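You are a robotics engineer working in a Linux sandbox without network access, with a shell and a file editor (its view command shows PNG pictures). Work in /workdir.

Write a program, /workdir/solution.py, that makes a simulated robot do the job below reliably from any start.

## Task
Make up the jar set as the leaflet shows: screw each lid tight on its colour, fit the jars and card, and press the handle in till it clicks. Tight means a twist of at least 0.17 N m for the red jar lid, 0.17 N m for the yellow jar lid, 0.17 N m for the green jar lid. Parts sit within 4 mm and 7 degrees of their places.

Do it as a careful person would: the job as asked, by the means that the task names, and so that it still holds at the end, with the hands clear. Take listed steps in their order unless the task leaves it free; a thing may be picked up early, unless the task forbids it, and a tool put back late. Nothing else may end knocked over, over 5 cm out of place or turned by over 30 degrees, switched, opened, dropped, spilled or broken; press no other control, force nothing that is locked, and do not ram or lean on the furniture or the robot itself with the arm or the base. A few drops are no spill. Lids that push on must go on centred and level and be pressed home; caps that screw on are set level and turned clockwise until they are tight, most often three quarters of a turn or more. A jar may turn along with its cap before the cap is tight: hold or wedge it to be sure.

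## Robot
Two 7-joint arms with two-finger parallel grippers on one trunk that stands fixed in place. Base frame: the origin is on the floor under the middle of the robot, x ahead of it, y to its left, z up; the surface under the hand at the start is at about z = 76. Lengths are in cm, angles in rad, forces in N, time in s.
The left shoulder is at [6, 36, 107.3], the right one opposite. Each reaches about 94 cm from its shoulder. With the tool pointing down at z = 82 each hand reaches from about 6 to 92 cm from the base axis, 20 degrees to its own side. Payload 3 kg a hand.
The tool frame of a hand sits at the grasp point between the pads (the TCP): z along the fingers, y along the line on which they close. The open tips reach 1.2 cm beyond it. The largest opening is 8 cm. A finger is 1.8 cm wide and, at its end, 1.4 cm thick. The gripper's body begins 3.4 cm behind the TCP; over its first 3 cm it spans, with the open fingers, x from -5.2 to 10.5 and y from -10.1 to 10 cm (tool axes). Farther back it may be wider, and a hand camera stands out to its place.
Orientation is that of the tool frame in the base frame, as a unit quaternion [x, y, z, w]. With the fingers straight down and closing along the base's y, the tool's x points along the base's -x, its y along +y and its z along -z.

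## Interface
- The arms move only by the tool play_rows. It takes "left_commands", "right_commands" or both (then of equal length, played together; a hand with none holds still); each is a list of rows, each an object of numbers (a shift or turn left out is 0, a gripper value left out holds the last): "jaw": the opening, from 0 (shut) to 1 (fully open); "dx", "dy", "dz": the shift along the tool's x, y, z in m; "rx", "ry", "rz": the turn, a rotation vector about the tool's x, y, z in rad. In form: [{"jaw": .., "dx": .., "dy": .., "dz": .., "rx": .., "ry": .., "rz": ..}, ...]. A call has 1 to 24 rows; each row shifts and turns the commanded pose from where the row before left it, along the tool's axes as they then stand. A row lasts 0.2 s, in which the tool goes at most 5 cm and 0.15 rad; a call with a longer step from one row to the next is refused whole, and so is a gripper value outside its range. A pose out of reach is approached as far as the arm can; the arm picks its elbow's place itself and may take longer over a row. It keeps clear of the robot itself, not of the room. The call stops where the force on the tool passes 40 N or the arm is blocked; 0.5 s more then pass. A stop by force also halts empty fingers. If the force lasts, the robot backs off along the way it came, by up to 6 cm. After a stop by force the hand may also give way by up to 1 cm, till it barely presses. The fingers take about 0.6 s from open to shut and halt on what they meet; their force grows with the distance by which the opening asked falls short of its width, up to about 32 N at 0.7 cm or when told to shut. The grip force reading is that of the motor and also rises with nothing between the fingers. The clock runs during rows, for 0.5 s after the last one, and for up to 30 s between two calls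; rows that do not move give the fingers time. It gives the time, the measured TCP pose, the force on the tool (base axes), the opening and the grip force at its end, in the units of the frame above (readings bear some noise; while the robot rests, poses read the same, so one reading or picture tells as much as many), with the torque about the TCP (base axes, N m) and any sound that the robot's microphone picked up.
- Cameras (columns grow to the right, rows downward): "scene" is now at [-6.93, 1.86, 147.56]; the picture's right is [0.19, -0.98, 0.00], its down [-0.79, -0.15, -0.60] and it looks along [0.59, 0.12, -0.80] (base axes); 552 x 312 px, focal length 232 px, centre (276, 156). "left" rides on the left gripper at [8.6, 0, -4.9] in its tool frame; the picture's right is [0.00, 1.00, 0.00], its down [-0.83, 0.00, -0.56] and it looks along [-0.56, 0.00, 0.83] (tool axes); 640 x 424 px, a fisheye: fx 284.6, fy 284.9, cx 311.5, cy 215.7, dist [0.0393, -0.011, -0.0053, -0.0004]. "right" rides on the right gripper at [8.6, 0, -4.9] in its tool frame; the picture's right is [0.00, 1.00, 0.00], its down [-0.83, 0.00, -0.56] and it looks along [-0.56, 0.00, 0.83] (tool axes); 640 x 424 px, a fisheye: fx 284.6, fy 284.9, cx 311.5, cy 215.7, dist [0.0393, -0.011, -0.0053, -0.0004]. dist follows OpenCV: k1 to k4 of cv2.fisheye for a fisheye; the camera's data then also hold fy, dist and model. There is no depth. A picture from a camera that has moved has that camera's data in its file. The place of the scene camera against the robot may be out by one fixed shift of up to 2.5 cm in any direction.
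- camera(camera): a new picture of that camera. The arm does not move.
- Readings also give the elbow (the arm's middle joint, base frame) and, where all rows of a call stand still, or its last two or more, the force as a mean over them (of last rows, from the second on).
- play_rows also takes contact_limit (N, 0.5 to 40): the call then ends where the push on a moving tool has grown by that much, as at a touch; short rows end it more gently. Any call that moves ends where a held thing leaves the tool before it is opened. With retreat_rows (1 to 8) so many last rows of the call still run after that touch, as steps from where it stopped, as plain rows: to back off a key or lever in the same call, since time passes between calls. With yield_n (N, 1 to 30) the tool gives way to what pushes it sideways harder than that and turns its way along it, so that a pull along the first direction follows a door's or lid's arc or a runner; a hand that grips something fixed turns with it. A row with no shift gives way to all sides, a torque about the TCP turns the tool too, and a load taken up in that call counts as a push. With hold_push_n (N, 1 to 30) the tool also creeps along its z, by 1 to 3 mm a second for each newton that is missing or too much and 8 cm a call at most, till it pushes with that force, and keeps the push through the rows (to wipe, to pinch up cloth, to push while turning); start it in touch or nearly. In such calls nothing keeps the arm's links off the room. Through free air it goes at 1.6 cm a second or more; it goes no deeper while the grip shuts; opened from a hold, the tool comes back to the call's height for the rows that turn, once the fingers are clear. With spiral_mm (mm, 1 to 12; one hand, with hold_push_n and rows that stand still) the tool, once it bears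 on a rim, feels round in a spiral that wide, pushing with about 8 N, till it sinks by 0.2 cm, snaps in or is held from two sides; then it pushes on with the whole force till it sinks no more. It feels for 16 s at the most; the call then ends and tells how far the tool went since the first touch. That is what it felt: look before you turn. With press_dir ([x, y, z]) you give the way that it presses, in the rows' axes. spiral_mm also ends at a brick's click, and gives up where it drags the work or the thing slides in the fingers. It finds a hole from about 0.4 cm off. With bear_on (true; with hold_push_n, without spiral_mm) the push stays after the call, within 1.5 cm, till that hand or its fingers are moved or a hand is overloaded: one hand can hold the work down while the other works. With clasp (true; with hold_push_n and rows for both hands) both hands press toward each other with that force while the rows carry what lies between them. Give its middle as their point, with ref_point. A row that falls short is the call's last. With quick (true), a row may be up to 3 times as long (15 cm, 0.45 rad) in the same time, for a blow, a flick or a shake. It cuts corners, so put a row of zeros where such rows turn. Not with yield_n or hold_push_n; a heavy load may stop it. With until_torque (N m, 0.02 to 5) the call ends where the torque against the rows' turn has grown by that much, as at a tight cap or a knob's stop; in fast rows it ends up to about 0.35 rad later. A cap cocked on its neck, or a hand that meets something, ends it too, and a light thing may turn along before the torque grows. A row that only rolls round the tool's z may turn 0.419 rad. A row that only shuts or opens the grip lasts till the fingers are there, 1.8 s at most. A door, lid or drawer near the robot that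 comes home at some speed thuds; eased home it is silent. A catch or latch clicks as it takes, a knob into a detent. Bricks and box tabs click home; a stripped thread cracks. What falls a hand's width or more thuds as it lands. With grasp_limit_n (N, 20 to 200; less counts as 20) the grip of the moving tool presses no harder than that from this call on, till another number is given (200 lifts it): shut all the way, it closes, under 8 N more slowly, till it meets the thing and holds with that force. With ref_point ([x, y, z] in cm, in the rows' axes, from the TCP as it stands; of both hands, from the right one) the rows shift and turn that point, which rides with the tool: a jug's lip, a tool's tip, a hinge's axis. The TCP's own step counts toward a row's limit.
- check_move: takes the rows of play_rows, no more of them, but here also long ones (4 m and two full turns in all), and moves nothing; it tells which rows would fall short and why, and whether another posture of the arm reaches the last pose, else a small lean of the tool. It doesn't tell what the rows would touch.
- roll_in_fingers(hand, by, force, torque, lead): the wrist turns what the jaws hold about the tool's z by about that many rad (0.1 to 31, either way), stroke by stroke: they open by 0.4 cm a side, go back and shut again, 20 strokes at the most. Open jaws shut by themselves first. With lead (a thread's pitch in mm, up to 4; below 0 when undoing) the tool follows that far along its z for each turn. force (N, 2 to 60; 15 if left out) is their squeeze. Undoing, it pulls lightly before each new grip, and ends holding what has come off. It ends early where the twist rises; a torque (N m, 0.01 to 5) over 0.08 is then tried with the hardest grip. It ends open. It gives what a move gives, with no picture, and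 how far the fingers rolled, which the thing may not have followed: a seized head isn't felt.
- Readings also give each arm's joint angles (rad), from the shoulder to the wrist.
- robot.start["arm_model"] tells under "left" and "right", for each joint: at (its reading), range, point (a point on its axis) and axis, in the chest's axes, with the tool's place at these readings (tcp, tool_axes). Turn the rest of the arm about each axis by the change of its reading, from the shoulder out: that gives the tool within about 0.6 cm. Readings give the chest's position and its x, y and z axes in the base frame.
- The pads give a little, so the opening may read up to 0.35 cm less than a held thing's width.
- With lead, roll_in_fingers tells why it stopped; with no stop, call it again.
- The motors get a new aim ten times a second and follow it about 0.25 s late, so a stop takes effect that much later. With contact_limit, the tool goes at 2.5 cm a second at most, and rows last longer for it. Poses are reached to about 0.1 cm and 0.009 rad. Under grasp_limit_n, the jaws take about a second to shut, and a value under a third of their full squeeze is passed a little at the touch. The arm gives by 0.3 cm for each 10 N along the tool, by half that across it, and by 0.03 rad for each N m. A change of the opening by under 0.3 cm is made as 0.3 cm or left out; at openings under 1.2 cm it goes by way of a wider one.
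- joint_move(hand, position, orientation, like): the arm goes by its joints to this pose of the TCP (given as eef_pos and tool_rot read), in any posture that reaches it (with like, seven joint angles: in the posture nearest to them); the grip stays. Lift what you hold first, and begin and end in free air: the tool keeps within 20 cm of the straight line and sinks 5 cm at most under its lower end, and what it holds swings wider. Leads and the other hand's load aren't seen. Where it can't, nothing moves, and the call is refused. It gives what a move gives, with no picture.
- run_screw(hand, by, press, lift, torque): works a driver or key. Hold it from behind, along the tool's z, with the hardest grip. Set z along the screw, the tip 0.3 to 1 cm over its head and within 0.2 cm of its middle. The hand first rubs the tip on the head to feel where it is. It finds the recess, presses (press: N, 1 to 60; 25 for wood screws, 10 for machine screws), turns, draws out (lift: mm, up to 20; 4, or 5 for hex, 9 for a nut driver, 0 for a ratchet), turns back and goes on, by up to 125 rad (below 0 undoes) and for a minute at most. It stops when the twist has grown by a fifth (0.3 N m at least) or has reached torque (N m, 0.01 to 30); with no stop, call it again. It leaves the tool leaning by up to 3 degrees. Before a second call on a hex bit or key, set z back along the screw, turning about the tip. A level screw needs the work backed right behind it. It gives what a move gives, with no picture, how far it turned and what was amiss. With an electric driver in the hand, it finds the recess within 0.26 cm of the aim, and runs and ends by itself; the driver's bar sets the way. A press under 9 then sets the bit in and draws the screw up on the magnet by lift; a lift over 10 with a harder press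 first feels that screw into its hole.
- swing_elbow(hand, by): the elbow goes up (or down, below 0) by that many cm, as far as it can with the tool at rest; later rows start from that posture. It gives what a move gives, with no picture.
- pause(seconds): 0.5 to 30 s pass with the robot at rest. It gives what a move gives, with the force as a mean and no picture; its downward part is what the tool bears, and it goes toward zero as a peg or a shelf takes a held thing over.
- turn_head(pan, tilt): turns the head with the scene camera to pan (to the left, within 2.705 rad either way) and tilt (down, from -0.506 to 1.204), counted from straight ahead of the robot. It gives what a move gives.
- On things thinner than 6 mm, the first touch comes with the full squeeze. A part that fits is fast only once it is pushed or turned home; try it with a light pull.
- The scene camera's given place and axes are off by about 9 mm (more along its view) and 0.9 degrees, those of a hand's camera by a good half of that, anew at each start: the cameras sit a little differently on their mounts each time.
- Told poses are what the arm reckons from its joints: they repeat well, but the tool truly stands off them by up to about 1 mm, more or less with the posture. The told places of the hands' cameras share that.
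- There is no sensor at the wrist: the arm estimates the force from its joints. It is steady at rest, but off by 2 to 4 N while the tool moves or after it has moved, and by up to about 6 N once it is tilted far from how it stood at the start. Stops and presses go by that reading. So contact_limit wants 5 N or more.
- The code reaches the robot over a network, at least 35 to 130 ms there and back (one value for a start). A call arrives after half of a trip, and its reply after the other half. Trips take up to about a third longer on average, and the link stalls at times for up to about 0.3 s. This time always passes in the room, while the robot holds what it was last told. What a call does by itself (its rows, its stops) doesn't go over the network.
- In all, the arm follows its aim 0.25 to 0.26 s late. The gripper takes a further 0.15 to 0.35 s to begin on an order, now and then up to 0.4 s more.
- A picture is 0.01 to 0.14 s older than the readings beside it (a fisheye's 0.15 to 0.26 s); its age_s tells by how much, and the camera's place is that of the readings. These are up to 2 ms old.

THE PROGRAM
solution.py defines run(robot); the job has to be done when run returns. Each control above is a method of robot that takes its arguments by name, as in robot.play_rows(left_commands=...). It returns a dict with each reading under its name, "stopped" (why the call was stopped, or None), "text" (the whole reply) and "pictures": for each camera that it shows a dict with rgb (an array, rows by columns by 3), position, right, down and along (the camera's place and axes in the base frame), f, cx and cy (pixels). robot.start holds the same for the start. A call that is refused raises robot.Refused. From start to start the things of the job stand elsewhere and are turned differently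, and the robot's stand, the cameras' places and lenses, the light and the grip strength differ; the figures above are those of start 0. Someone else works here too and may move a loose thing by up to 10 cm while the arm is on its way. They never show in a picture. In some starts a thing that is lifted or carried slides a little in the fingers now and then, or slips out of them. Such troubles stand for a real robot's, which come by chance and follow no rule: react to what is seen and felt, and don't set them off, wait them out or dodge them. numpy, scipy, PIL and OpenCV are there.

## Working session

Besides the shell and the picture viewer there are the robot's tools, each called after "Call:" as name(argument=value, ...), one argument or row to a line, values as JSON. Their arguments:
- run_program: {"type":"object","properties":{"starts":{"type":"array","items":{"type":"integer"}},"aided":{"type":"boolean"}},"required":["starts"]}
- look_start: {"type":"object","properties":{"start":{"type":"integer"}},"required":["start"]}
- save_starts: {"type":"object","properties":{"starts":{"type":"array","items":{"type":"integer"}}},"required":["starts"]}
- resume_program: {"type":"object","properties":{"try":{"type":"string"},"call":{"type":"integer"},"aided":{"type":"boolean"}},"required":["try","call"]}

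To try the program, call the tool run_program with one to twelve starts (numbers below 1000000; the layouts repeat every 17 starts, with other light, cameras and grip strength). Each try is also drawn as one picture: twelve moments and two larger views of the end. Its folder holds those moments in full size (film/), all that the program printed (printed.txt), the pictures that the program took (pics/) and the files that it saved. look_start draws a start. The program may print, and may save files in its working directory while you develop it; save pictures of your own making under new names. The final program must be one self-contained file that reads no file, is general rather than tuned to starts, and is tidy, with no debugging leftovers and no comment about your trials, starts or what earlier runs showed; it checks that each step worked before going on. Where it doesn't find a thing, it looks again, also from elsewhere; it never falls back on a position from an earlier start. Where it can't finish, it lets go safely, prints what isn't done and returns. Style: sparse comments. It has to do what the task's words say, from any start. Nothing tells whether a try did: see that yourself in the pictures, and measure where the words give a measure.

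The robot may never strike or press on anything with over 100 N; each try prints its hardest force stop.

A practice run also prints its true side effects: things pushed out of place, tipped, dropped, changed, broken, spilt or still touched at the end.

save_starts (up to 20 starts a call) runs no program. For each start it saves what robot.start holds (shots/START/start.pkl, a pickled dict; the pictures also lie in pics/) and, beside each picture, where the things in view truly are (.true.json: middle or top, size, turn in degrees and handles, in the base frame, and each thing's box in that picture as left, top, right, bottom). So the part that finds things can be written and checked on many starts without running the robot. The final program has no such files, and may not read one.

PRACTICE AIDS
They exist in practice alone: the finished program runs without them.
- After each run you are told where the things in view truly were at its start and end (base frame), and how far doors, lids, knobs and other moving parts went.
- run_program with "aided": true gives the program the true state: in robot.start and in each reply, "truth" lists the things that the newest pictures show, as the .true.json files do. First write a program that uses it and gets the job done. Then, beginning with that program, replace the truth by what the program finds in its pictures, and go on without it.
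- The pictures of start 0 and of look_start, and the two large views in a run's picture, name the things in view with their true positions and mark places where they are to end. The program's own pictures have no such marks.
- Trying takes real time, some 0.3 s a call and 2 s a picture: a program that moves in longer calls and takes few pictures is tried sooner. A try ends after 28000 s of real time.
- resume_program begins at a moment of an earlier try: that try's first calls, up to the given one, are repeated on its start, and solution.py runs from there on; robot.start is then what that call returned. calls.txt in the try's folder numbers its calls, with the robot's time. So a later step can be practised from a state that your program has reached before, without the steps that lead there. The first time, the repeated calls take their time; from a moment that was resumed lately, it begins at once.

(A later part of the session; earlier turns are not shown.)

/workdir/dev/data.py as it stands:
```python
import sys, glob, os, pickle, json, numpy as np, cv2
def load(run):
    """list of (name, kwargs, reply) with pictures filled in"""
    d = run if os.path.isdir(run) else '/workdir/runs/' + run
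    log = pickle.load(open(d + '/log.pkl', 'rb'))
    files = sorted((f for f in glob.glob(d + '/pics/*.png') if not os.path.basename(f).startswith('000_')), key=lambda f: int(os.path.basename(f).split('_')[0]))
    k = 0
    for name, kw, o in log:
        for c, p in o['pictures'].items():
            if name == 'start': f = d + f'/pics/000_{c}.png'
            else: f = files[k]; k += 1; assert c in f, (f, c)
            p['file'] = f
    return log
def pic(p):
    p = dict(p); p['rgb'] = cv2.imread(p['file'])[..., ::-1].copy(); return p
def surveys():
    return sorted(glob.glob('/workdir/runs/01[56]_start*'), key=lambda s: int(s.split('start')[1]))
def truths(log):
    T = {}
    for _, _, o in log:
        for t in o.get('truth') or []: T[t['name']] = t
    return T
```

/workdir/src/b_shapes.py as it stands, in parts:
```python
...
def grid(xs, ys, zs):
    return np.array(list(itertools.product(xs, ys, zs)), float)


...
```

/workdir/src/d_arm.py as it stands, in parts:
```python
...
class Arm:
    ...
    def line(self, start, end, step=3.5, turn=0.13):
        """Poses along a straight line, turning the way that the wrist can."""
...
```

```bash
cd /workdir && cat src/g_job.py
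```

```text
# ---------------------------------------------------------------- the job

PRESS, TWIST_NOISE, FIRM_EXCESS = 0.7, 0.18, 0.5


class Job(Cell):
    """The steps of the leaflet."""

    def courses(self, name, carrier):
        """The poses that a part goes through at the carrier, for each way round that it may go in."""
        part = PARTS[name]
        if name == 'card':
            steps = [shift(z=0.7) @ spin('x', 10) @ shift(z=z) for z in (1.5, -0.7, 8)]
            return carrier @ part.seat @ np.array([steps])
        if name.endswith('lid'):
            steps = [shift(z=2.2) @ spin('z', 45), *(spin('z', angle) for angle in (45, 22, 0, -22, -45))]
            return carrier @ part.seat @ attitudes(360, 180)[:, None] @ np.array(steps)
        return carrier @ part.seat @ part.turns[:, None] @ np.array([shift(z=3.2), np.eye(4)])

    def spared(self, name):
        """Lids and card go in closer to the set than its rough outline allows."""
        return ['carrier'] if name == 'card' or name.endswith('lid') else []

    def suits(self, name, carrier, most):
        """Whether the carrier would stand firm there, with the part in reach of its seat."""
        feet = moved(inv(self.board) @ carrier, grid((-PITCH, PITCH), (0,), (0,)))
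        if tilt_of(carrier) > 3 or (np.abs(feet[:, :2]) > BOARD_HALF - 2).any():
            return False
        before = self.where['carrier']
        self.note('carrier', carrier)
        ways = self.ways(name, self.courses(name, carrier), self.spared(name))
        self.note('carrier', before)
        return bool(ways) and ways[0][0] < most

    def slides(self):
        """The free ways along which the carrier can be slid to a place on the board, shortest first."""
        now, others = self.where['carrier'], self.obstacles('carrier')
        level = flat(*now[:2, 3], BOARD_TOP, yaw_of(now))
        steps = grid(np.arange(-18, 19, 3), np.arange(-36, 37, 4), np.radians(np.arange(-150, 151, 25)))
        for step in steps[np.argsort(np.linalg.norm(steps * (1, 1, 12), axis=1))]:
            slide = about(level, np.zeros(3), np.linspace(0, 1, 13)[:, None] * np.insert(step, 2, (0, 0, 0)))
            corners = moved(inv(self.board) @ slide[-1], grid((-10, 10), (-5, 5), (0,)))
            if (np.abs(corners[:, :2]) < BOARD_HALF).all():
                room = CARRIER.bulk.gap(slide, others)
                if room[-1] > 2 and room.min() > min(room[0], 1) - 0.01:
                    yield slide[::3]

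    def bring_carrier(self, name):
        """Slide the carrier to the nearest place that suits the part, if it doesn't stand at one."""
        for most in (4.5, 9):
            if self.suits(name, self.where['carrier'], most):
                return
            for slide in self.slides():
                if self.suits(name, slide[-1], most - 1.5) and self.drag(slide):
                    return
        raise Trouble(f'no place for the carrier suits the {name}')

    def drag(self, slide):
        """Move the carrier through the poses, by a wall of its own or by a jar in it."""
        now, others = self.where['carrier'], self.obstacles('carrier')
        jars = [inside for name, inside in self.riders.items()
                if name.endswith('jar') and not (name == 'yellow jar' and 'card' in self.riders)]
        grips = [Grip(moved(jar, (0, 0, 5)), 5.05, 7.0, heading, cost=abs(jar[0, 3]) / 6)
                 for jar in jars for heading in (0, 180)] or WALL_GRIPS
        options = [((arm.strain(tools) + self.cramp(tools, grip.opening, others)).max() + grip.cost, arm, grip)
                   for grip in grips for tools in [np.array([now, *slide]) @ grip.pose] for arm in self.arms]
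        cost, arm, grip = min(options, key=lambda option: option[0])
        if cost > 7:
            return False
        print('   drag', grip.pose[0, 3], arm.name, slide[-1][:2, 3] - now[:2, 3], yaw_of(slide[-1]) - yaw_of(now))  #D
        self.grasp(arm, 'carrier', grip, inv(grip.pose))
        self.move(arm, *(shift(z=0 if jars else 0.6) @ slide @ inv(arm.held)), step=1, turn=0.06)
        if not jars:
            self.lower(arm, slide[-1])
        self.release(arm, 1.6, 7)
        self.note('carrier', slide[-1])
        self.inspect(arm, arm.pose)
        return True

    def inspect(self, arm, tool, sides=1):
        """Look at the set from beside the tool's pose, where hand and load hide little of it."""
        carrier = self.where['carrier']
        turn = spin('z', wrap(yaw_of(carrier) - yaw_of(tool @ DOWN), 180))
        lifted = shift(*tool[:2, 3], max(tool[2, 3] + 7, 94)) @ turn @ shift(*-tool[:3, 3]) @ tool
        poses = np.array([arm.within_reach(shift(*aside * carrier[:3, 1]) @ lifted) for aside in (-9, 9)])
        cost = np.minimum(arm.strain(poses), 9) + self.cramp(poses, OPEN, self.obstacles(arm.load))
        cost += apart(poses, arm.pose) / 9 - np.abs((inv(carrier) @ poses)[:, 1, 3])
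        views = [self.look_from(arm, pose) for pose in poses[np.argsort(cost)[:sides]]]
        if not self.confirm('carrier', views):
            self.search('carrier')
        else:
            self.refit_riders(views)
        return views[-1]

    def fetch(self, name):
        """Bring a part above its seat; gives the arm and the part's course in the carrier's frame."""
        arm = next((arm for arm in self.arms if arm.load == name), None)
        if arm:
            tools = self.courses(name, self.where['carrier']) @ inv(arm.held)
            others = self.obstacles(name, *self.spared(name))
            cost = (arm.strain(tools) + self.cramp(tools, arm.grip.width + 0.8, others)).max(1)
            number = cost.argmin()
            if cost[number] > 12:
                self.stow(arm)
                arm = None
        if not arm:
            if name.endswith('jar') and tilt_of(self.where[name]) > 45:
                self.stand_up(name)
            self.bring_carrier(name)
            if name == 'handle':
                # Once held, the handle hides the sockets.
                _, arm, grip, _, number = self.ways(name, self.courses(name, self.where['carrier']))[0]
                self.inspect(arm, shift(z=-3) @ self.courses(name, self.where['carrier'])[number, 1] @ grip.pose, 2)
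            arm, number = self.take(name, self.courses(name, self.where['carrier']), self.spared(name))
        course = self.courses(name, np.eye(4))[number]
        self.check_load(arm, self.inspect(arm, self.where['carrier'] @ course[0] @ inv(arm.held)))
        self.travel(arm, self.where['carrier'] @ course[0] @ inv(arm.held))
        view = arm.look(self.board)
        self.check_load(arm, view)
        if self.confirm('carrier', [view]) is False:
            raise Trouble('the carrier is not where it was seen')
        return arm, course

    def stand_up(self, name):
        places = (self.free_places(name)[:, None] @ attitudes(360, 30)).reshape(-1, 1, 4, 4)
        arm, number = self.take(name, places)
        self.set_down(arm, places[number, 0])

    def in_seat(self, name, rise=0.3):
        return all(arm.load != name for arm in self.arms) and self.seated(name, self.where[name], rise)

    def verify(self, arm, name, pose):
        """Make sure that a part which was let go at this pose sits in its seat."""
        self.where[name] = pose
        if not self.confirm(name, [self.inspect(arm, shift(z=-5) @ arm.pose)], LEANING if name == 'card' else STANDING):
            self.search(name)
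        if not self.in_seat(name):
            raise Trouble('it does not sit in its place')

    def fit_jar(self, name):
        if self.in_seat(name):
            return
        arm, course = self.fetch(name)
        seat = self.where['carrier'] @ course[1]
        if not self.feel_in(arm, seat, 3.2, 0.5, HOPS[:5]):
            raise Trouble('it does not go into its pocket')
        self.release(arm, 1.6, 5)
        self.verify(arm, name, seat)

    def screw_lid(self, name):
        jar = name.replace('lid', 'jar')
        if self.in_seat(name, 0.8):
            arm, number = self.take(name, self.courses(name, self.where['carrier']), self.spared(name))
            heading = yaw_of(self.courses(name, self.where['carrier'])[number, 0])
        else:
            arm, course = self.fetch(name)
            heading = yaw_of(self.where['carrier'] @ course[0])
            if not self.feel_in(arm, flat(*moved(self.where[jar], (0, 0, LID_ON)), heading), 1.2, 0.35):
                raise Trouble('it does not sit down on the neck')
        arm.load, neck = None, self.where[jar][2, 3]
        axis, twists = (arm.pose @ arm.held)[:2, 3], [0.05] * 8
        for total in range(0, 1080, 90):
            self.where[name] = flat(*axis, neck + max(LID_ON - THREAD * total / 360, LID_TIGHT), heading)
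            if total or abs(wrap(yaw_of(arm.pose @ arm.held) - heading)) > 10:
                arm.jaws(6)
                arm.rest()
                self.move(arm, self.where[name] @ arm.grip.pose)
                self.shut(arm, name, arm.grip.width)
            if self.stroke(arm, name, shift(*axis), twists):
                self.release(arm, 1.1, 6)
                return self.verify(arm, name, flat(*axis, neck + LID_TIGHT))
        raise Trouble('it does not get tight', name)

    def stroke(self, arm, name, axis, twists):
        """Turn a gripped lid by up to a quarter; tells whether it is tight.

        The press holds the carrier still, so that the twist can rise well clear of the reading's noise.
        What it exceeds the usual reading by, beyond that noise, is summed over the last steps.
        """
        start, angle, rise, excess = arm.aim, 0, 0.0, 0.0

        def tool(angle, press):
            return axis @ flat(0, 0, -press - THREAD * angle / 360, -angle) @ inv(axis) @ start
        self.move(arm, tool(0, PRESS), step=0.25)
        while excess < FIRM_EXCESS and angle < (100 if excess else 88):
            angle += 2.5 if excess else 7 if rise > 0.1 else 11
            if self.move(arm, tool(angle, PRESS), turn=0.09):
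                raise Trouble('the hand met something', name)
            rise = arm.torque - np.median(twists)
            excess = max(excess + rise - TWIST_NOISE, 0)
            twists.append(arm.torque)
            screwlog(self, arm, name, angle)  #D
        tight = excess >= FIRM_EXCESS
        self.move(arm, tool(angle - 2 * tight, 0), step=0.25)
        return tight

    def fit_card(self, name):
        if self.in_seat(name):
            return
        arm, course = self.fetch(name)
        seat = self.where['carrier'] @ course[1]
        if not self.feel_in(arm, seat, 2.2, 0.85, HOPS[:1]):
            # The camera has the card edge-on, so the slot's rim has to tell how far it has slid.
            rim = seat @ shift(0, -0.4, 1.25)
            self.move(arm, rim @ shift(z=1.2) @ inv(arm.held), step=1)
            slid = self.lower(arm, rim)
            print('   slid %.2f' % slid)  #D
            arm.held = arm.held @ shift(z=-np.clip(slid, -0.2, 1.2))
            self.move(arm, rim @ shift(z=1) @ inv(arm.held), step=1)
            if not self.feel_in(arm, seat, 2.2, 0.85):
                raise Trouble('it does not go into its slot')
        self.release(arm, 0.6, 7)
        self.verify(arm, name, self.seat(name))

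    def fit_handle(self, name):
        if self.in_seat(name, 1.0):
            arm, _ = self.take(name, self.where[name][None, None])
        else:
            self.link.heard = ''
            arm, course = self.fetch(name)
            if not self.feel_in(arm, self.where['carrier'] @ course[1], 3.2, 0.9):
                raise Trouble('it does not go into its sockets')
        seat = shift(z=self.seat(name)[2, 3] - self.where[name][2, 3]) @ self.where[name]
        for force in (15, 25, 36):
            if 'snap' not in self.link.heard:
                short = self.lower(arm, seat, 2.0, force)
                print('   pressed', force, '%.2f' % short, self.link.heard)  #D
        self.release(arm, 2, 4)
        if 'snap' not in self.link.heard:
            top = seat @ shift(z=HANDLE_HEIGHT + 1.2) @ flat(0, 0, 0, yaw_of(inv(seat) @ arm.aim @ DOWN)) @ DOWN
            self.move(arm, shift(z=1.5) @ top, opening=0)
            self.move(arm, shift(z=-2.2) @ top, step=0.3, contact_limit=40)
            self.release(arm, 2, 3)
        self.verify(arm, name, seat)
        if 'snap' not in self.link.heard:
            raise Trouble('it has not clicked')

    def persist(self, step, name):
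        for attempt in range(12):
            try:
                for needed in ('carrier', name):
                    if needed not in self.where:
                        self.search(needed)
                step(name)
                self.riders[name] = inv(self.where['carrier']) @ self.where[name]
                return True
            except Trouble as trouble:
                print(f'{name}: {trouble}')
                self.recover(name, attempt, trouble.lost)
        return False

    def recover(self, name, attempt, lost):
        try:
            for arm in self.arms:
                if arm.load == 'carrier':
                    arm.load, lost = None, 'carrier'
                if not arm.load and arm.pose[2, 3] < 93:
                    arm.rest()
                    self.release(arm, max(1, 3 - arm.width), 5)
                if arm.wound:
                    self.park(arm)
                if arm.load and attempt % 3 == 2:
                    self.stow(arm)
            if lost:
                self.search(lost)
        except Trouble as trouble:
            print(f'{name}: {trouble}')

    def work(self):
        self.survey()
        steps = [(self.fit_jar, f'{colour} jar') for colour in COLOURS]
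        steps += [(self.screw_lid, f'{colour} lid') for colour in COLOURS]
        for step, name in steps + [(self.fit_card, 'card'), (self.fit_handle, 'handle')]:
            if not self.persist(step, name):
                print(f'Not done: the {name} and what follows it.')
                break
        for arm in self.arms:
            try:
                if arm.load:
                    self.stow(arm)
                self.park(arm)
            except Trouble as trouble:
                print(f'The {arm.name} hand is not clear: {trouble}')


def run(robot):
    Job(robot).work()
```

```bash
cd /workdir && ls; ls runs 2>/dev/null | tail -15; cat dev/dbg.py dev/rec.py dev/show.py dev/brief.py dev/calls.py dev/mock.py
```

```text
__pycache__
build.sh
dev
pics
runs
shots
solution.py
src
src_022
src_023
start0
tmp
024_start107
024_start110
024_start111
025_start103
025_start109
025_start112
025_start113
025_start114
025_start115
025_start116
025_start117
025_start118
025_start119
025_start122
025_start124


np.set_printoptions(precision=2, suppress=True, linewidth=200)
NAMES = {'carrier': 'wooden jar carrier', 'card': 'whale card', 'handle': 'carrying handle', 'block': 'slotted block', 'holder': 'handle holder',
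         **{c + ' jar': c + ' sweet jar' for c in COLOURS}, **{c + ' lid': c + ' jar lid' for c in COLOURS}}
LOG = open('debug.txt', 'w')
_print = print
def print(*a):
    s = ' '.join(map(str, a)); LOG.write('[%d] %s\n' % (len(REC.log) - 1, s)); LOG.flush()
    if not s.startswith(' '): _print('[%d]' % (len(REC.log) - 1), s)
def error(name, pose):
    e = error_(name, pose)
    return e if e is None else '(%.2f %.2f %.2f %.1f %.1f)' % tuple(e)
def error_(name, pose):
    t = REC.truth.get(NAMES[name])
    if not t: return None
    mid = {'carrier': (0, -0.91, 1.5), 'card': (0, 0, 2.3), 'handle': (0, 0, 6.4), 'block': (0, 0, .85), 'holder': (0, 0, 1.05)}.get(name, (0, 0, 3.65) if 'jar' in name else (0, 0, .8))
    per = 90 if 'jar' in name else 360 if name in ('carrier', 'card') else 180
    return np.r_[moved(pose, np.array(mid, float)) - t['centre'], 0 if 'lid' in name else wrap(yaw_of(pose) - t['yaw'], per), tilt_of(pose) - t['tilt']]
def check(job, tag, *names, seen=None, start=None):
    for n in names:
        was = job.where[n] if start is None else start
        REC.log[-1][2].setdefault('notes', []).append((tag, n, was.copy(), seen and seen.pose, {k: v.copy() for k, v in job.where.items()}, job.board, [a.seat for a in job.arms], dict(job.riders)))
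        print('  ', tag, n, 'was', error(n, was), *(('fit', error(n, seen.pose), 'sh %.2f n %d lk %.2f' % (seen.share, seen.count, seen.looks)) if seen else ()))
def screwlog(job, arm, name, angle):
    r = job.link.reading
    print('   screw %.0f z %.2f F %.0f T %.2f' % (angle, arm.pose[2, 3], r[arm.name + '_contact_force'][2], arm.torque), job.link.heard)

import pickle as _pk
class Recorder:
    def __init__(s, robot):
        s._r = robot; s.Refused = robot.Refused; s.start = robot.start; s.log = [('start', {}, s.slim(robot.start))]; s.truth = {}
        s.note(robot.start)
    def note(s, o):
        for t in o.get('truth') or []: s.truth[t['name']] = t
    def slim(s, o):
        o = dict(o); o['pictures'] = {c: {k: v for k, v in p.items() if k != 'rgb'} for c, p in o.get('pictures', {}).items()}
        return o
    def __getattr__(s, name):
        f = getattr(s._r, name)
        def call(**kw):
            try: o = f(**kw)
            except s.Refused as e:
                s.log.append((name, kw, {'refused': str(e), 'pictures': {}})); raise
            s.log.append((name, kw, s.slim(o))); s.note(o)
            return o
        return call
_run = run
REC = None
def run(robot):
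    global REC
    REC = Recorder(robot)
    try: _run(REC)
    finally: _pk.dump(REC.log, open('log.pkl', 'wb'))
"""show.py run cols scale call...  : pictures taken at these calls, with the fits noted there"""
import sys,glob; sys.path.insert(0,'/workdir/dev')
from vis import *
for f in ('d_arm','e_parts'): exec(compile(open(f'/workdir/src/{f}.py').read(), f, 'exec'))
def rundir(r): return glob.glob('/workdir/runs/'+r+'*')[0] if not os.path.isdir(r) else r
def view_at(log,i):
    n,kw,o=log[i]; c=kw['camera']; last=[l[2] for l in log[:i] if 'left_eef_pos' in l[2]][-1]
    notes=o.get('notes') or [x for l in log[:i] for x in l[2].get('notes',[])][-1:] or [x for l in log for x in l[2].get('notes',[])][:1]
    seat=notes[0][6][c=='right']; t=tool(last,c)
    v=View(pic(o['pictures'][c]),t@inv(tool(log[0][2],c))@told(log[0][2]['pictures'][c]),seat,t,last[c+'_grip_width']).balance(notes[0][5])
    v.cam=c; v.file=o['pictures'][c]['file']; v.notes=o.get('notes',[]); v.truth={t['name']:t for t in o.get('truth') or []}; v.reading=last
    return v
if __name__=='__main__':
    log=load(rundir(sys.argv[1])); cols=int(sys.argv[2]); sc=float(sys.argv[3]); I=[]
    for i in map(int,sys.argv[4:]):
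        while log[i][0]!='camera': i-=1
        v=view_at(log,i); im=np.ascontiguousarray(draw(v,[(PARTS[n[1]].shape,n[3] if n[3] is not None else n[2]) for n in v.notes],sc))
        cv2.putText(im,str(i),(5,18),0,.6,(255,255,0),2); I.append(im)
    save([I[k:k+cols] for k in range(0,len(I),cols)])
import sys,glob,re
for r in sys.argv[1:]:
  for d in sorted(glob.glob('/workdir/runs/'+r+'*')):
    print('==',d.split('/')[-1]); out=[]; sc=[]
    def flush():
        global sc
        if sc:
            tot=0;prev=0;L=[]
            for a,F,T in sc:
                tot+= a-prev if a>prev else a; prev=a; L.append((tot,F,T))
            out.append('tight@%d F%d max-early %.2f ['%(tot,L[-1][1],max([0]+[T for t,F,T in L if t<400]))+' '.join('%.2f'%T for t,F,T in L[-7:])+']'); sc=[]
    for l in open(d+'/debug.txt'):
        i,s=re.match(r'\[(\d+)\] (.*)',l).groups(); w=s.split()
        if w[0]=='screw': sc.append((float(w[1]),float(w[5]),float(w[7]))); continue
        if w[0]=='way':
            flush(); 
            if out: print('  ',' '.join(out))
            out=['[%s]'%i,' '.join(w[1:-3]).replace('left','L').replace('right','R').replace('grip ','g')]
        elif w[0]=='short': out.append(w[1])
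        elif w[0] in('slid','pressed','drag','unwind','flip'): flush(); out.append('<'+' '.join(w)[:40]+'>')
        elif w[0]=='refound': flush(); out.append('<refound '+' '.join(w[1:]).replace('was ','')+'>')
        elif not s.startswith(' '): flush(); out.append('!![%s] %s!!'%(i,s))
    flush(); print('  ',' '.join(out))
import sys; sys.path.insert(0,'/workdir/dev')
from data import *
log=load(glob.glob('/workdir/runs/'+sys.argv[1]+'*')[0])
for i in range(int(sys.argv[2]),min(int(sys.argv[3])+1,len(log))):
    n,kw,o=log[i]; h=[k for k in kw if k.endswith('commands')]; h=h[0].split('_')[0] if h else ''
    if n=='play_rows': print(i,h,len(kw[h+'_commands']),{k:v for k,v in kw.items() if 'comm' not in k},'t',o['time_s'],o[h+'_eef_pos'],'F',o[h+'_contact_force'],'w',o[h+'_grip_width'],(o['stopped'] or '')[:90],*[l for l in o['text'].split('\n') if l.startswith('heard')])
    elif n=='check_move': print(i,n,o['text'][:300])
    else: print(i,n,kw)
import sys,glob,time,pickle; sys.path.insert(0,'/workdir/dev')
import data
for f in sorted(glob.glob('/workdir/src/[a-z]_*.py')): exec(compile(open(f).read(),f,'exec'))
np.set_printoptions(precision=1,suppress=True)
check=screwlog=overturn=lambda *a,**k:None
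OUT=[]; _p=print
def print(*a): OUT.append(' '.join(map(str,a)).strip())
class Fake:
    class Refused(Exception): pass
    def __init__(s,start):
        s.start=start; s.r=dict(start); s.r['text']=''; s.r['stopped']=None; s.n=0
    def play_rows(s,**k):
        s.n+=1
        for h in('left','right'):
            for r in k.get(h+'_commands',[]):
                v=np.array([r.get(a,0) for a in('dx','dy','dz','rx','ry','rz')])*(100,100,100,1,1,1)
                assert np.linalg.norm(v[:3])<=5 and np.linalg.norm(v[3:])<=.15,v
                T=shift(*s.r[h+'_eef_pos']); T[:3,:3]=Rotation.from_quat(s.r[h+'_tool_rot']).as_matrix(); T=T@motion(v)
                s.r[h+'_eef_pos']=T[:3,3]; s.r[h+'_tool_rot']=Rotation.from_matrix(T[:3,:3]).as_quat()
                if 'jaw' in r: s.r[h+'_grip_width']=max(r['jaw']*8,s.expect(T))
        return dict(s.r)
    def pause(s,**k): s.n+=1; return dict(s.r)
    def check_move(s,**k): return {'text':'','every row is in reach':1}
Arm.look=lambda s,b:None
CNT=[0]
def _tq(s):
    CNT[0]+=1; return 0.6 if CNT[0]%140>128 else 0
Arm.torque=property(_tq)
class M(Job):
    def survey(s):
        T=s.T; b=T['beige work board']; s.board=flat(*b['centre'][:2],76.9,b['yaw']+90)
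        def P(n,mid):
            t=T[n]; return shift(*t['centre'])@spin('y',-t['tilt'] if t['tilt']<45 else 0)@spin('z',t['yaw'])@spin('x',90 if t['tilt']>45 else 0)@shift(*-np.array(mid))
        s.where={'carrier':P('wooden jar carrier',(0,-.91,1.5)),'holder':P('handle holder',(0,0,1.05)),'block':P('slotted block',(0,0,.85)),'card':P('whale card',(0,0,2.3)),'handle':P('carrying handle',(0,0,6.4))}
        for c in COLOURS: s.where[c+' jar']=P(c+' sweet jar',(0,0,3.65)); s.where[c+' lid']=P(c+' jar lid',(0,0,.8))
        s.k=0
    def confirm(s,name,*a,**k):
        return True
    def check_load(s,*a): pass
    def refit_riders(s,*a): pass
    def lower(s,arm,place,*a):
        s.move(arm,place@inv(arm.held)); s.link.heard="snap"; return 0
if __name__=='__main__':
  for r in data.surveys():
    n=int(r.split('start')[1])
    if len(sys.argv)>1 and str(n) not in sys.argv[1:]: continue
    t0=time.time(); st=pickle.load(open(f'/workdir/shots/{n}/start.pkl','rb')); f=Fake(st); j=M(f); j.T=data.truths(data.load(r))
    def expect(T):
        for nm,p in j.where.items():
            q=moved(inv(p),T[:3,3])
            if 'lid' in nm and np.linalg.norm(q-(0,0,1.6))<.7: return 4.95
        for nm,p in j.where.items():
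            for g in PARTS[nm].grips:
                if apart(p@g.pose,T)<.5 and not (nm=='carrier' and j.riders): return g.width
        return 0
    f.expect=expect; OUT.clear(); j.work()
    _p(n,'%.0fs %d calls'%(time.time()-t0,f.n),'; '.join(o.replace('way ','').replace('twist ','').replace('grip ','g').replace('left','L').replace('right','R') for o in OUT if not o.startswith(('short','pressed'))))
```

```bash
cd /workdir && python dev/brief.py 025
```

```text
== 025_start103
   [32] red jar L 1.4 g0 0.03
   [54] yellow jar L 1.1 g0 0.00
   [76] green jar L 2.0 g13 -0.02
   [98] red lid L 1.3 g0 -0.01 tight@458 F10 max-early 0.13 [0.00 0.00 0.18 0.38 0.44 0.36 0.58]
   [196] yellow lid L 1.3 g0 -0.05 tight@457 F12 max-early 0.24 [0.12 0.05 0.22 0.18 0.31 0.40 0.73]
   [290] green lid L 1.8 g0 0.00 tight@460 F10 max-early 0.23 [0.14 0.21 0.27 0.28 0.43 0.42 0.52] <drag 0.031450678115981644 left [ 0. -12.> <unwind left [-2.506, 1.096, 2.361, 2.674>
   [402] card R 3.0 g12 0.57
   [435] handle R 1.7 g0 0.13 <pressed 15 0.14> <pressed 25 0.01 heard: snap>
== 025_start109
   [32] red jar L 1.2 g0 0.03
   [56] yellow jar R 1.5 g0 !![68] yellow jar: the carrier is not where it was seen!! 2.09 1.97 2.03 2.18 -0.01 <unwind right [-2.433, 1.166, 2.334, 2.66>
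   [108] green jar L 1.1 g0 0.02
   [132] red lid R 1.2 g0 -0.07 tight@461 F15 max-early 0.07 [-0.16 0.03 0.13 0.04 0.09 0.34 0.63]
   [229] yellow lid R 0.9 g0 -0.08 tight@466 F8 max-early 0.13 [0.01 0.14 0.14 0.22 0.32 0.42 0.54]
   [330] green lid L 1.0 g0 -0.06 tight@464 F14 max-early 0.09 [0.13 0.20 0.23 0.20 0.38 0.25 0.43] <drag -0.0371319789349546 left [0. 0.] -5>
   [443] card L 2.9 g8 1.23 <slid 0.05> 1.15 1.11 1.17 1.14 0.51
   [499] handle R 1.0 g0 0.12 <pressed 15 0.12> <pressed 25 -0.00 heard: snap>
== 025_start112
   [32] red jar L 1.5 g0 -0.18
   [56] yellow jar R 1.7 g0 -0.08
   [81] green jar L 1.5 g0 -0.13
   [103] red lid L 1.9 g0 -0.11 tight@469 F11 max-early 0.21 [0.19 -0.06 0.29 0.27 0.31 0.51 0.64]
   [205] yellow lid R 2.0 g0 -0.00 tight@457 F13 max-early 0.16 [-0.06 0.09 0.27 0.19 0.27 0.21 0.64]
   [300] green lid L 2.0 g0 -0.07 tight@460 F13 max-early 0.32 [0.10 0.20 0.22 0.24 0.38 0.50 0.65]
   [399] card R 3.1 g12 0.56
   [432] handle R 1.1 g0 0.10 <pressed 15 0.09> <pressed 25 0.01 heard: snap>
== 025_start113
   [32] red jar L 1.2 g0 0.01
   [54] yellow jar L 1.1 g0 0.01
   [76] green jar L 1.0 g0 -0.01
   [98] red lid L 0.9 g0 -0.05 tight@28 F15 max-early 0.40 [0.26 0.39 0.15 0.15 0.40 0.38 0.40] !![129] red lid: it does not sit in its place!!
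   [130] red lid L 1.1 g0 tight@28 F15 max-early 0.39 [0.20 0.31 0.32 0.33 0.36 0.39] !![154] red lid: it does not sit in its place!!
   [155] red lid L 1.1 g0 tight@413 F10 max-early 0.46 [0.38 0.23 0.42 0.28 0.39 0.75 0.93]
   [255] yellow lid L 0.9 g0 -0.11 tight@32 F14 max-early 0.46 [0.21 0.19 0.43 0.32 0.40 0.46] !![284] yellow lid: it does not sit in its place!!
   [285] yellow lid L 1.1 g0 tight@426 F10 max-early 0.47 [0.39 0.27 0.54 0.60 0.32 0.54 0.78] <drag -0.056612085641124764 left [-3. 0.]>
   [398] green lid L 2.7 g0 -0.05 tight@24 F12 max-early 0.40 [0.27 0.33 0.40 0.19 0.34 0.37] !![427] green lid: it does not sit in its place!!
   [428] green lid L 2.7 g0 tight@440 F11 max-early 0.57 [0.26 0.42 0.58 0.41 0.47 0.39 0.67]
   [531] card L 4.0 g8 !![541] card: it slipped from the fingers!! <refound card (1.91 -1.59 1.60 -0.7 -119.0)> <unwind right [-2.492, 1.1, 2.363, 2.667,>
   [559] card L 2.4 g0 !![565] card: the card is not where it was seen!! <unwind left [-2.501, 1.087, 2.363, 2.667> <unwind right [-2.51, 1.086, 2.367, 2.67,> <unwind right [-2.482, 1.119, 2.356, 2.67>
   [620] card L 3.7 g4 !![629] card: the fingers closed to 0.0 cm!! <unwind right [-2.501, 1.1, 2.372, 2.674,> !![676] card: the card is not to be seen!! <unwind right [-2.498, 1.091, 2.358, 2.66> !![707] card: the card is not to be seen!! <unwind right [-2.503, 1.103, 2.367, 2.67> !![738] card: the card is not to be seen!! <unwind right [-2.487, 1.124, 2.354, 2.67> <unwind right [-2.492, 1.112, 2.363, 2.67>
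   [775] card L 3.3 g20 !![784] card: the fingers closed to 0.0 cm!! <unwind right [-2.505, 1.089, 2.367, 2.66> !![831] card: the card is not to be seen!! <unwind right [-2.489, 1.108, 2.353, 2.67> !![862] card: the card is not to be seen!! <unwind right [-2.503, 1.103, 2.363, 2.67> !![893] card: the card is not to be seen!! <unwind right [-2.498, 1.117, 2.361, 2.68> !![924] card: the card is not to be seen!! <unwind right [-2.485, 1.103, 2.354, 2.66> !![955] card: the card is not to be seen!! <unwind right [-2.475, 1.122, 2.353, 2.66> !![986] card: the card is not to be seen!! <unwind right [-2.505, 1.087, 2.356, 2.67> <unwind right [-2.485, 1.103, 2.353, 2.66>
   [1023] card L 1.4 g20 !![1029] card: the card is not where it was seen!! <unwind right [-2.498, 1.091, 2.36, 2.667> !![1076] Not done: the card and what follows it.!! <unwind right [-2.48, 1.119, 2.347, 2.672>
== 025_start114
   [32] red jar L 1.1 g0 !![39] red jar: it slipped from the fingers!! <refound red jar (0.02 0.06 0.05 -0.1 0.0)>
   [50] red jar L 0.9 g0 -0.14
   [72] yellow jar L 1.0 g0 !![80] yellow jar: it slipped from the fingers!! <refound yellow jar (-0.07 -0.03 0.05 0.3 0.0)>
   [95] yellow jar L 1.0 g0 -0.02
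   [118] green jar L 1.0 g0 -0.06
   [140] red lid L 0.8 g0 !![146] red lid: the fingers closed to 0.0 cm!! <refound red lid (-0.04 0.02 0.00 0.0 0.0)>
   [163] red lid R 1.0 g0 -0.07 tight@458 F8 max-early 0.16 [0.32 0.31 0.27 0.23 0.26 0.28 0.56]
   [260] yellow lid L 1.1 g0 -0.08 tight@461 F14 max-early 0.15 [0.03 -0.04 0.01 0.11 0.18 0.27 0.71]
   [357] green lid L 1.1 g0 0.05 tight@461 F11 max-early 0.13 [-0.03 0.14 0.25 0.26 0.25 0.49 0.50]
   [458] card R 0.9 g12 1.29 <slid 0.51> 0.78 !![489] card: it does not sit in its place!! <drag -6.59243850814896 left [ 0. 12.] 25>
   [505] card L 0.4 g16 !![511] card: the card is not where it was seen!! <refound card (-0.09 0.05 -0.12 1.1 -1.0)> <drag -6.3442425118573755 left [0. 8.] 25>
   [539] card L 0.6 g19 !![545] card: the card is not where it was seen!! <refound card (-0.02 0.01 -0.01 0.0 0.7)> <drag -6.499563602916372 left [3. 4.] -24>
   [573] card L 1.3 g8 !![579] card: the card is not where it was seen!! <refound card (-0.03 -0.02 -0.02 -0.5 -0.3)> !![593] card: no place for the carrier suits the card!! !![593] card: no place for the carrier suits the card!! !![593] card: no place for the carrier suits the card!! !![593] card: no place for the carrier suits the card!! !![593] card: no place for the carrier suits the card!! !![593] card: no place for the carrier suits the card!! !![593] card: no place for the carrier suits the card!! !![593] card: no place for the carrier suits the card!! !![593] Not done: the card and what follows it.!!
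== 025_start115
   [32] red jar L 1.6 g1 0.07
   [54] yellow jar L 1.0 g0 0.01
   [78] green jar R 1.3 g0 -0.05 <unwind right [-2.503, 1.094, 2.368, 2.67>
   [104] red lid L 1.3 g0 -0.04 tight@458 F12 max-early 0.33 [0.42 0.40 0.36 0.32 0.24 0.62 0.83] <unwind left [-2.478, 1.114, 2.358, 2.669>
   [211] yellow lid L 0.9 g0 0.07 tight@453 F10 max-early 0.41 [0.40 0.39 0.35 0.39 0.35 0.39 0.44]
   [317] green lid L 1.3 g0 -0.08 tight@459 F10 max-early 0.37 [0.39 0.25 0.41 0.33 0.41 0.43 0.46]
   [424] card R 1.1 g12 0.54
   [455] handle R 1.1 g0 0.16 <pressed 15 0.02 heard: snap>
== 025_start116
   <drag -3.275 left [ 9. 20.] 0.0> <unwind left [-2.489, 1.115, 2.351, 2.674>
   [51] red jar L 0.6 g0 -0.01
   [73] yellow jar L 0.8 g0 -0.01
   [95] green jar L 1.2 g0 <refound carrier (-0.07 0.09 0.00 0.5 0.0)> 0.01
   [128] red lid L 0.5 g0 -0.09 tight@453 F18 max-early 0.31 [0.20 0.28 0.23 0.23 0.51 0.31 0.43]
   [226] yellow lid L 0.5 g0 -0.08 tight@458 F15 max-early 0.25 [0.06 0.08 0.27 0.30 0.33 0.20 0.75] <unwind left [-2.487, 1.108, 2.358, 2.672>
   [325] green lid L 0.6 g0 !![331] green lid: the fingers closed to 0.0 cm!! <refound green lid (-0.00 0.03 0.00 0.0 0.0)> <unwind right [-2.498, 1.103, 2.36, 2.672>
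   [353] green lid L 1.0 g0 -0.04 tight@454 F14 max-early 0.28 [0.15 0.07 0.26 0.42 0.38 0.44 0.37]
   [448] card L 2.2 g0 0.63
   [481] handle L 1.8 g0 0.15 <pressed 15 0.02 heard: snap> <unwind left [-2.498, 1.1, 2.36, 2.67, -0>
== 025_start117
   [32] red jar L 0.9 g0 1.69 1.90 0.01
   [64] yellow jar L 1.2 g0 -0.02
   [87] green jar L 1.3 g0 -0.14
   [109] red lid L 1.5 g0 -0.05 tight@466 F14 max-early 0.14 [0.25 0.20 0.26 0.27 0.31 0.65 0.60]
   [212] yellow lid R 2.3 g0 -0.07 tight@464 F12 max-early 0.18 [0.09 0.10 0.21 0.23 0.20 0.54 0.45]
   [312] green lid L 1.9 g0 0.01 tight@460 F17 max-early 0.10 [0.05 0.03 0.07 0.10 0.22 0.30 0.76]
   [411] card L 1.4 g0 0.60
   [444] handle R 1.2 g0 0.18 <pressed 15 0.04 heard: snap>
== 025_start118
   [32] red jar L 1.7 g0 0.04
   [55] yellow jar L 1.4 g10 !![62] yellow jar: it slipped from the fingers!! <refound yellow jar (0.11 -0.20 0.05 0.5 0.0)>
   [73] yellow jar L 1.4 g0 0.03
   [95] green jar L 1.2 g0 1.71 0.04
   [122] red lid L 1.9 g0 0.07 tight@470 F6 max-early 0.22 [0.20 0.19 0.17 0.41 0.27 0.33 0.51]
   [223] yellow lid L 1.7 g0 -0.08 tight@464 F8 max-early 0.07 [0.11 0.00 0.25 0.24 0.22 0.26 0.45]
   [323] green lid L 1.6 g0 0.07 tight@464 F10 max-early 0.09 [0.09 0.19 0.22 0.27 0.27 0.36 0.37] <drag -0.0985258952442162 left [-3. 0.] 2>
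   [438] card R 3.6 g12 0.53
   [471] handle R 1.1 g0 0.16 <pressed 15 0.03 heard: snap>
== 025_start119
   [32] red jar L 1.1 g0 0.02
   [54] yellow jar L 0.9 g0 0.00
   [76] green jar L 0.9 g0 0.02
   [98] red lid L 0.9 g0 !![105] red lid: it slipped from the fingers!! <refound red lid (0.05 -0.00 0.00 0.0 0.0)>
   [122] red lid R 1.3 g0 -0.08 tight@458 F11 max-early 0.19 [-0.02 0.12 0.16 0.04 0.39 0.35 0.80]
   [217] yellow lid L 1.0 g0 0.09 tight@449 F13 max-early 0.31 [-0.03 0.09 0.11 0.31 0.32 0.46 0.55]
   [312] green lid L 0.9 g0 0.02 tight@447 F13 max-early 0.23 [0.10 0.13 0.32 0.34 0.40 0.41 0.46]
   [407] card L 0.6 g0 0.54
   [440] handle R 1.0 g0 !![455] handle: the carrier is not where it was seen!! !![461] handle: the carrier is not where it was seen!! !![467] handle: the carrier is not where it was seen!! 0.01
   [483] handle R 1.0 g0 !![498] handle: the carrier is not where it was seen!! !![504] handle: the carrier is not where it was seen!! !![510] handle: the carrier is not where it was seen!! 0.02
   [526] handle R 1.0 g0 !![536] handle: it slipped from the fingers!! <unwind right [-2.505, 1.101, 2.363, 2.67> <refound handle (0.06 0.02 0.00 0.0 0.0)>
   [557] handle R 1.0 g0 !![572] handle: the carrier is not where it was seen!! !![578] handle: the carrier is not where it was seen!! 0.01
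   [594] handle R 1.0 g0 !![609] handle: the carrier is not where it was seen!! !![615] handle: the carrier is not where it was seen!! !![621] handle: the carrier is not where it was seen!! 1.36 -0.06 !![635] Not done: the handle and what follows it.!!
== 025_start122
   [32] red jar L 1.0 g0 !![39] red jar: it slipped from the fingers!! <refound red jar (-0.02 -0.04 0.05 -0.0 0.0)>
   [53] red jar L 0.7 g0 0.02
   [76] yellow jar L 0.6 g0 -0.07
   [99] green jar L 0.6 g18 0.00
   [121] red lid L 1.3 g0 -0.01 tight@459 F12 max-early 0.20 [0.14 0.26 0.25 0.30 0.32 0.55 0.67]
   [215] yellow lid L 0.8 g0 -0.08 tight@460 F17 max-early 0.23 [0.21 0.18 0.29 0.29 0.30 0.36 0.77]
   [309] green lid L 0.7 g0 -0.06 !![326] green lid: the hand met something!! <refound green lid (-0.12 -0.04 0.09 0.0 0.5)>
   [340] green lid L 0.6 g0 tight@264 F18 max-early 0.15 [0.09 0.09 0.05 0.05 0.05 0.06 -0.02] !![395] green lid: the hand met something!! <refound green lid (-0.06 -0.01 0.07 0.0 0.2)>
   [409] green lid L 0.6 g0 tight@173 F17 max-early 0.42 [0.00 0.16 0.13 0.18 0.38 0.42 0.40]
   [453] card L 2.5 g0 0.55 <unwind left [-2.482, 1.11, 2.354, 2.669,>
   [489] handle L 1.0 g0 0.11 <pressed 15 0.02 heard: snap>
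== 025_start124
   [32] red jar L 1.8 g5 -0.07
   [50] red jar L 0.8 g0 -0.01
   [72] yellow jar L 1.3 g0 !![79] yellow jar: it slipped from the fingers!! <refound yellow jar (-0.03 -0.01 0.05 0.8 0.0)>
   [94] yellow jar L 1.3 g0 -0.01
   [116] green jar L 1.4 g0 0.03
   [138] red lid L 1.2 g0 -0.05 tight@469 F10 max-early 0.15 [0.29 0.15 0.23 0.23 0.16 0.49 0.52]
   [240] yellow lid L 1.3 g0 -0.06 tight@472 F9 max-early 0.23 [0.26 0.30 0.19 0.18 0.49 0.65 0.85]
   [343] green lid L 1.3 g0 -0.03 tight@459 F9 max-early 0.13 [-0.06 -0.03 -0.02 0.12 0.28 0.35 0.78] <drag 0.022945163701913462 left [-3. 0.] >
   [456] card R 2.8 g2 0.54 <drag -6.559491881197362 left [ 0. -4.] 2>
   [506] handle R 2.3 g1 !![516] handle: it slipped from the fingers!! <unwind left [-2.496, 1.101, 2.363, 2.672> !![556] handle: the handle is not to be seen!! !![585] handle: the handle is not to be seen!! <unwind left [-2.515, 1.094, 2.367, 2.676> !![616] handle: the handle is not to be seen!! !![645] handle: the handle is not to be seen!! <unwind left [-2.506, 1.087, 2.368, 2.667> !![676] handle: the handle is not to be seen!! !![705] handle: the handle is not to be seen!! <unwind left [-2.508, 1.093, 2.365, 2.672> !![736] handle: the handle is not to be seen!! !![765] handle: the handle is not to be seen!! <unwind left [-2.501, 1.089, 2.365, 2.667> !![796] handle: the handle is not to be seen!! !![825] handle: the handle is not to be seen!! <unwind left [-2.506, 1.093, 2.368, 2.677> !![856] handle: the handle is not to be seen!! !![885] handle: the handle is not to be seen!! !![888] Not done: the handle and what follows it.!!
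```

```bash
cd /workdir && python dev/calls.py 025_start124 495 525; ls runs/025_start124 runs/025_start124/film | head -40
```

```text
495 camera {'camera': 'left'}
496 left 13 {} t 720.5 [35.81, 45.84, 108.07] F [2.0, 0.3, 0.6] w 6.71 
497 pause {'seconds': 0.5}
498 right 20 {} t 726.2 [68.18, 4.06, 93.55] F [-1.1, -1.5, -0.7] w 0.76 
499 pause {'seconds': 0.5}
500 camera {'camera': 'right'}
501 right 7 {} t 729.4 [60.02, 16.12, 93.96] F [-0.2, -0.8, -1.7] w 0.76 
502 pause {'seconds': 0.5}
503 camera {'camera': 'right'}
504 right 22 {} t 736.0 [36.06, -45.94, 108.23] F [0.1, -1.4, -0.6] w 0.76 
505 pause {'seconds': 0.5}
506 check_move every row is in reach
507 right 15 {} t 740.9 [71.46, -25.42, 99.37] F [-2.4, 1.1, -0.4] w 0.76 
508 pause {'seconds': 0.5}
509 camera {'camera': 'right'}
510 right 16 {} t 746.2 [70.36, -16.53, 95.5] F [-0.7, -0.7, -1.0] w 4.56 
511 pause {'seconds': 0.5}
512 camera {'camera': 'right'}
513 right 2 {} t 748.7 [70.99, -16.59, 93.6] F [-0.3, -1.3, -1.7] w 4.56 
514 right 4 {'contact_limit': 9} t 750.9 [71.65, -16.52, 89.64] F [0.0, -0.8, -0.9] w 4.56 
515 right 1 {} t 752.6 [71.64, -16.52, 89.64] F [0.2, -0.9, -1.0] w 1.77 
516 right 11 {} t 753.9 [71.46, -15.6, 98.68] F [0.8, -1.6, -1.3] w 0.0 stopped in row 4 (right hand): the held thing left the tool; the commanded pose is now the heard: thud
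517 right 10 {} t 756.4 [68.71, -12.47, 106.04] F [-0.2, -0.8, -2.4] w 0.0  heard: thud, thud
518 pause {'seconds': 0.5}
519 camera {'camera': 'right'}
520 right 17 {} t 761.6 [69.61, -19.06, 106.02] F [-0.7, -0.4, -0.5] w 0.0 
521 pause {'seconds': 0.5}
522 camera {'camera': 'right'}
523 right 17 {} t 766.8 [75.36, -16.08, 106.03] F [-0.8, -0.8, -1.8] w 0.0 
524 pause {'seconds': 0.5}
525 camera {'camera': 'right'}
runs/025_start124:
calls.txt
debug.txt
film
film.png
log.pkl
pics
printed.txt
solution.py

runs/025_start124/film:
00_0s.png
01_63s.png
02_102s.png
03_159s.png
04_248s.png
05_340s.png
06_522s.png
07_680s.png
08_837s.png
09_1036s.png
10_1213s.png
11_1434s.png
```

```bash
cd /workdir && python dev/show.py 025_start124 3 0.8 509 512 519 522 525 495; cat runs/025_start124/printed.txt | tail -12
```

```text
[585] handle: the handle is not to be seen
[616] handle: the handle is not to be seen
[645] handle: the handle is not to be seen
[676] handle: the handle is not to be seen
[705] handle: the handle is not to be seen
[736] handle: the handle is not to be seen
[765] handle: the handle is not to be seen
[796] handle: the handle is not to be seen
[825] handle: the handle is not to be seen
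[856] handle: the handle is not to be seen
[885] handle: the handle is not to be seen
[888] Not done: the handle and what follows it.
```

View /workdir/tmp/a.png

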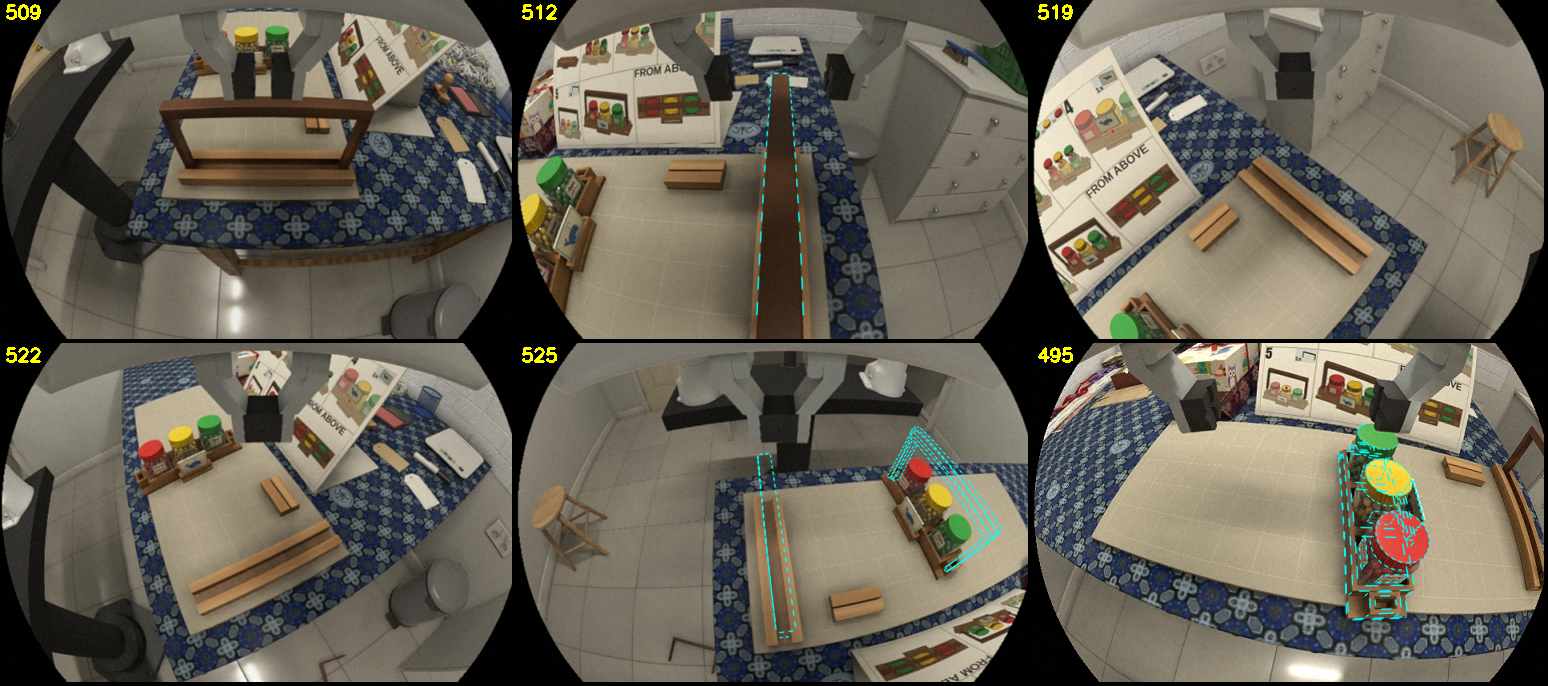

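```bash
cd /workdir && cat > dev/tq.py <<'EOF'
import sys,glob,re
import numpy as np, matplotlib
matplotlib.use('Agg'); import matplotlib.pyplot as plt
runs=[d for r in sys.argv[1:] for d in sorted(glob.glob('/workdir/runs/'+r+'*'))]
fig,ax=plt.subplots(len(runs),3,figsize=(18,1.6*len(runs)),squeeze=False)
for a,d in zip(ax,runs):
    L={}; name=None
    for l in open(d+'/debug.txt'):
        w=l.split()
        if w[1]=='way': name=w[2]
        if w[1]=='screw': L.setdefault(name,[]).append((float(w[2]),float(w[4]),float(w[6]),float(w[8])))
    for b,(n,v) in zip(a,L.items()):
        v=np.array(v); dd=np.diff(v[:,0],prepend=0); t=np.cumsum(np.where(dd>0,dd,v[:,0]))
        b.plot(t,v[:,3],'.-'); b.plot(t,v[:,2]/50,'r-',lw=.5); b.set_ylim(-.2,1); b.set_xlim(0,500); b.grid(); b.text(5,.85,d[-8:]+' '+n)
plt.tight_layout(); plt.savefig('/workdir/tmp/a.png',dpi=85)
EOF
python dev/tq.py 025 || echo nomatplotlib
```

```text
nomatplotlibTraceback (most recent call last):
  File "/workdir/dev/tq.py", line 2, in <module>
    import numpy as np, matplotlib
ModuleNotFoundError: No module named 'matplotlib'
```

```bash
cd /workdir && cat > dev/tq.py <<'EOF'
import sys,glob,re,cv2
import numpy as np
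runs=[d for r in sys.argv[1:] for d in sorted(glob.glob('/workdir/runs/'+r+'*'))]
W,H=520,120
im=np.full((H*len(runs),W*3,3),255,np.uint8)
for r,d in enumerate(runs):
    L={}; name=None
    for l in open(d+'/debug.txt'):
        w=l.split()
        if w[1]=='way': name=w[2]
        if w[1]=='screw': L.setdefault(name,[]).append((float(w[2]),float(w[4]),float(w[6]),float(w[8])))
    for c,(n,v) in enumerate(L.items()):
        v=np.array(v); dd=np.diff(v[:,0],prepend=0); t=np.cumsum(np.where(dd>0,dd,v[:,0]))
        P=lambda x,y:(int(c*W+10+x),int(r*H+H-(y+.2)*100))
        for y in(0,.2,.4,.6,.8): cv2.line(im,P(0,y),P(500,y),(220,220,220) if y else (120,120,120))
        for x in range(0,500,88): cv2.line(im,P(x,0),P(x,.9),(220,220,220))
        for k in range(len(t)):
            cv2.circle(im,P(t[k],v[k,3]),2,(200,0,0),-1)
            if k: cv2.line(im,P(t[k-1],v[k-1,3]),P(t[k],v[k,3]),(200,0,0)); cv2.line(im,P(t[k-1],v[k-1,2]/50),P(t[k],v[k,2]/50),(0,0,255))
        cv2.putText(im,d[-12:]+' '+n,P(5,.85),0,.4,(0,0,0))
cv2.imwrite('/workdir/tmp/a.png',im)
EOF
python dev/tq.py 025
```

```text
(no output)
```

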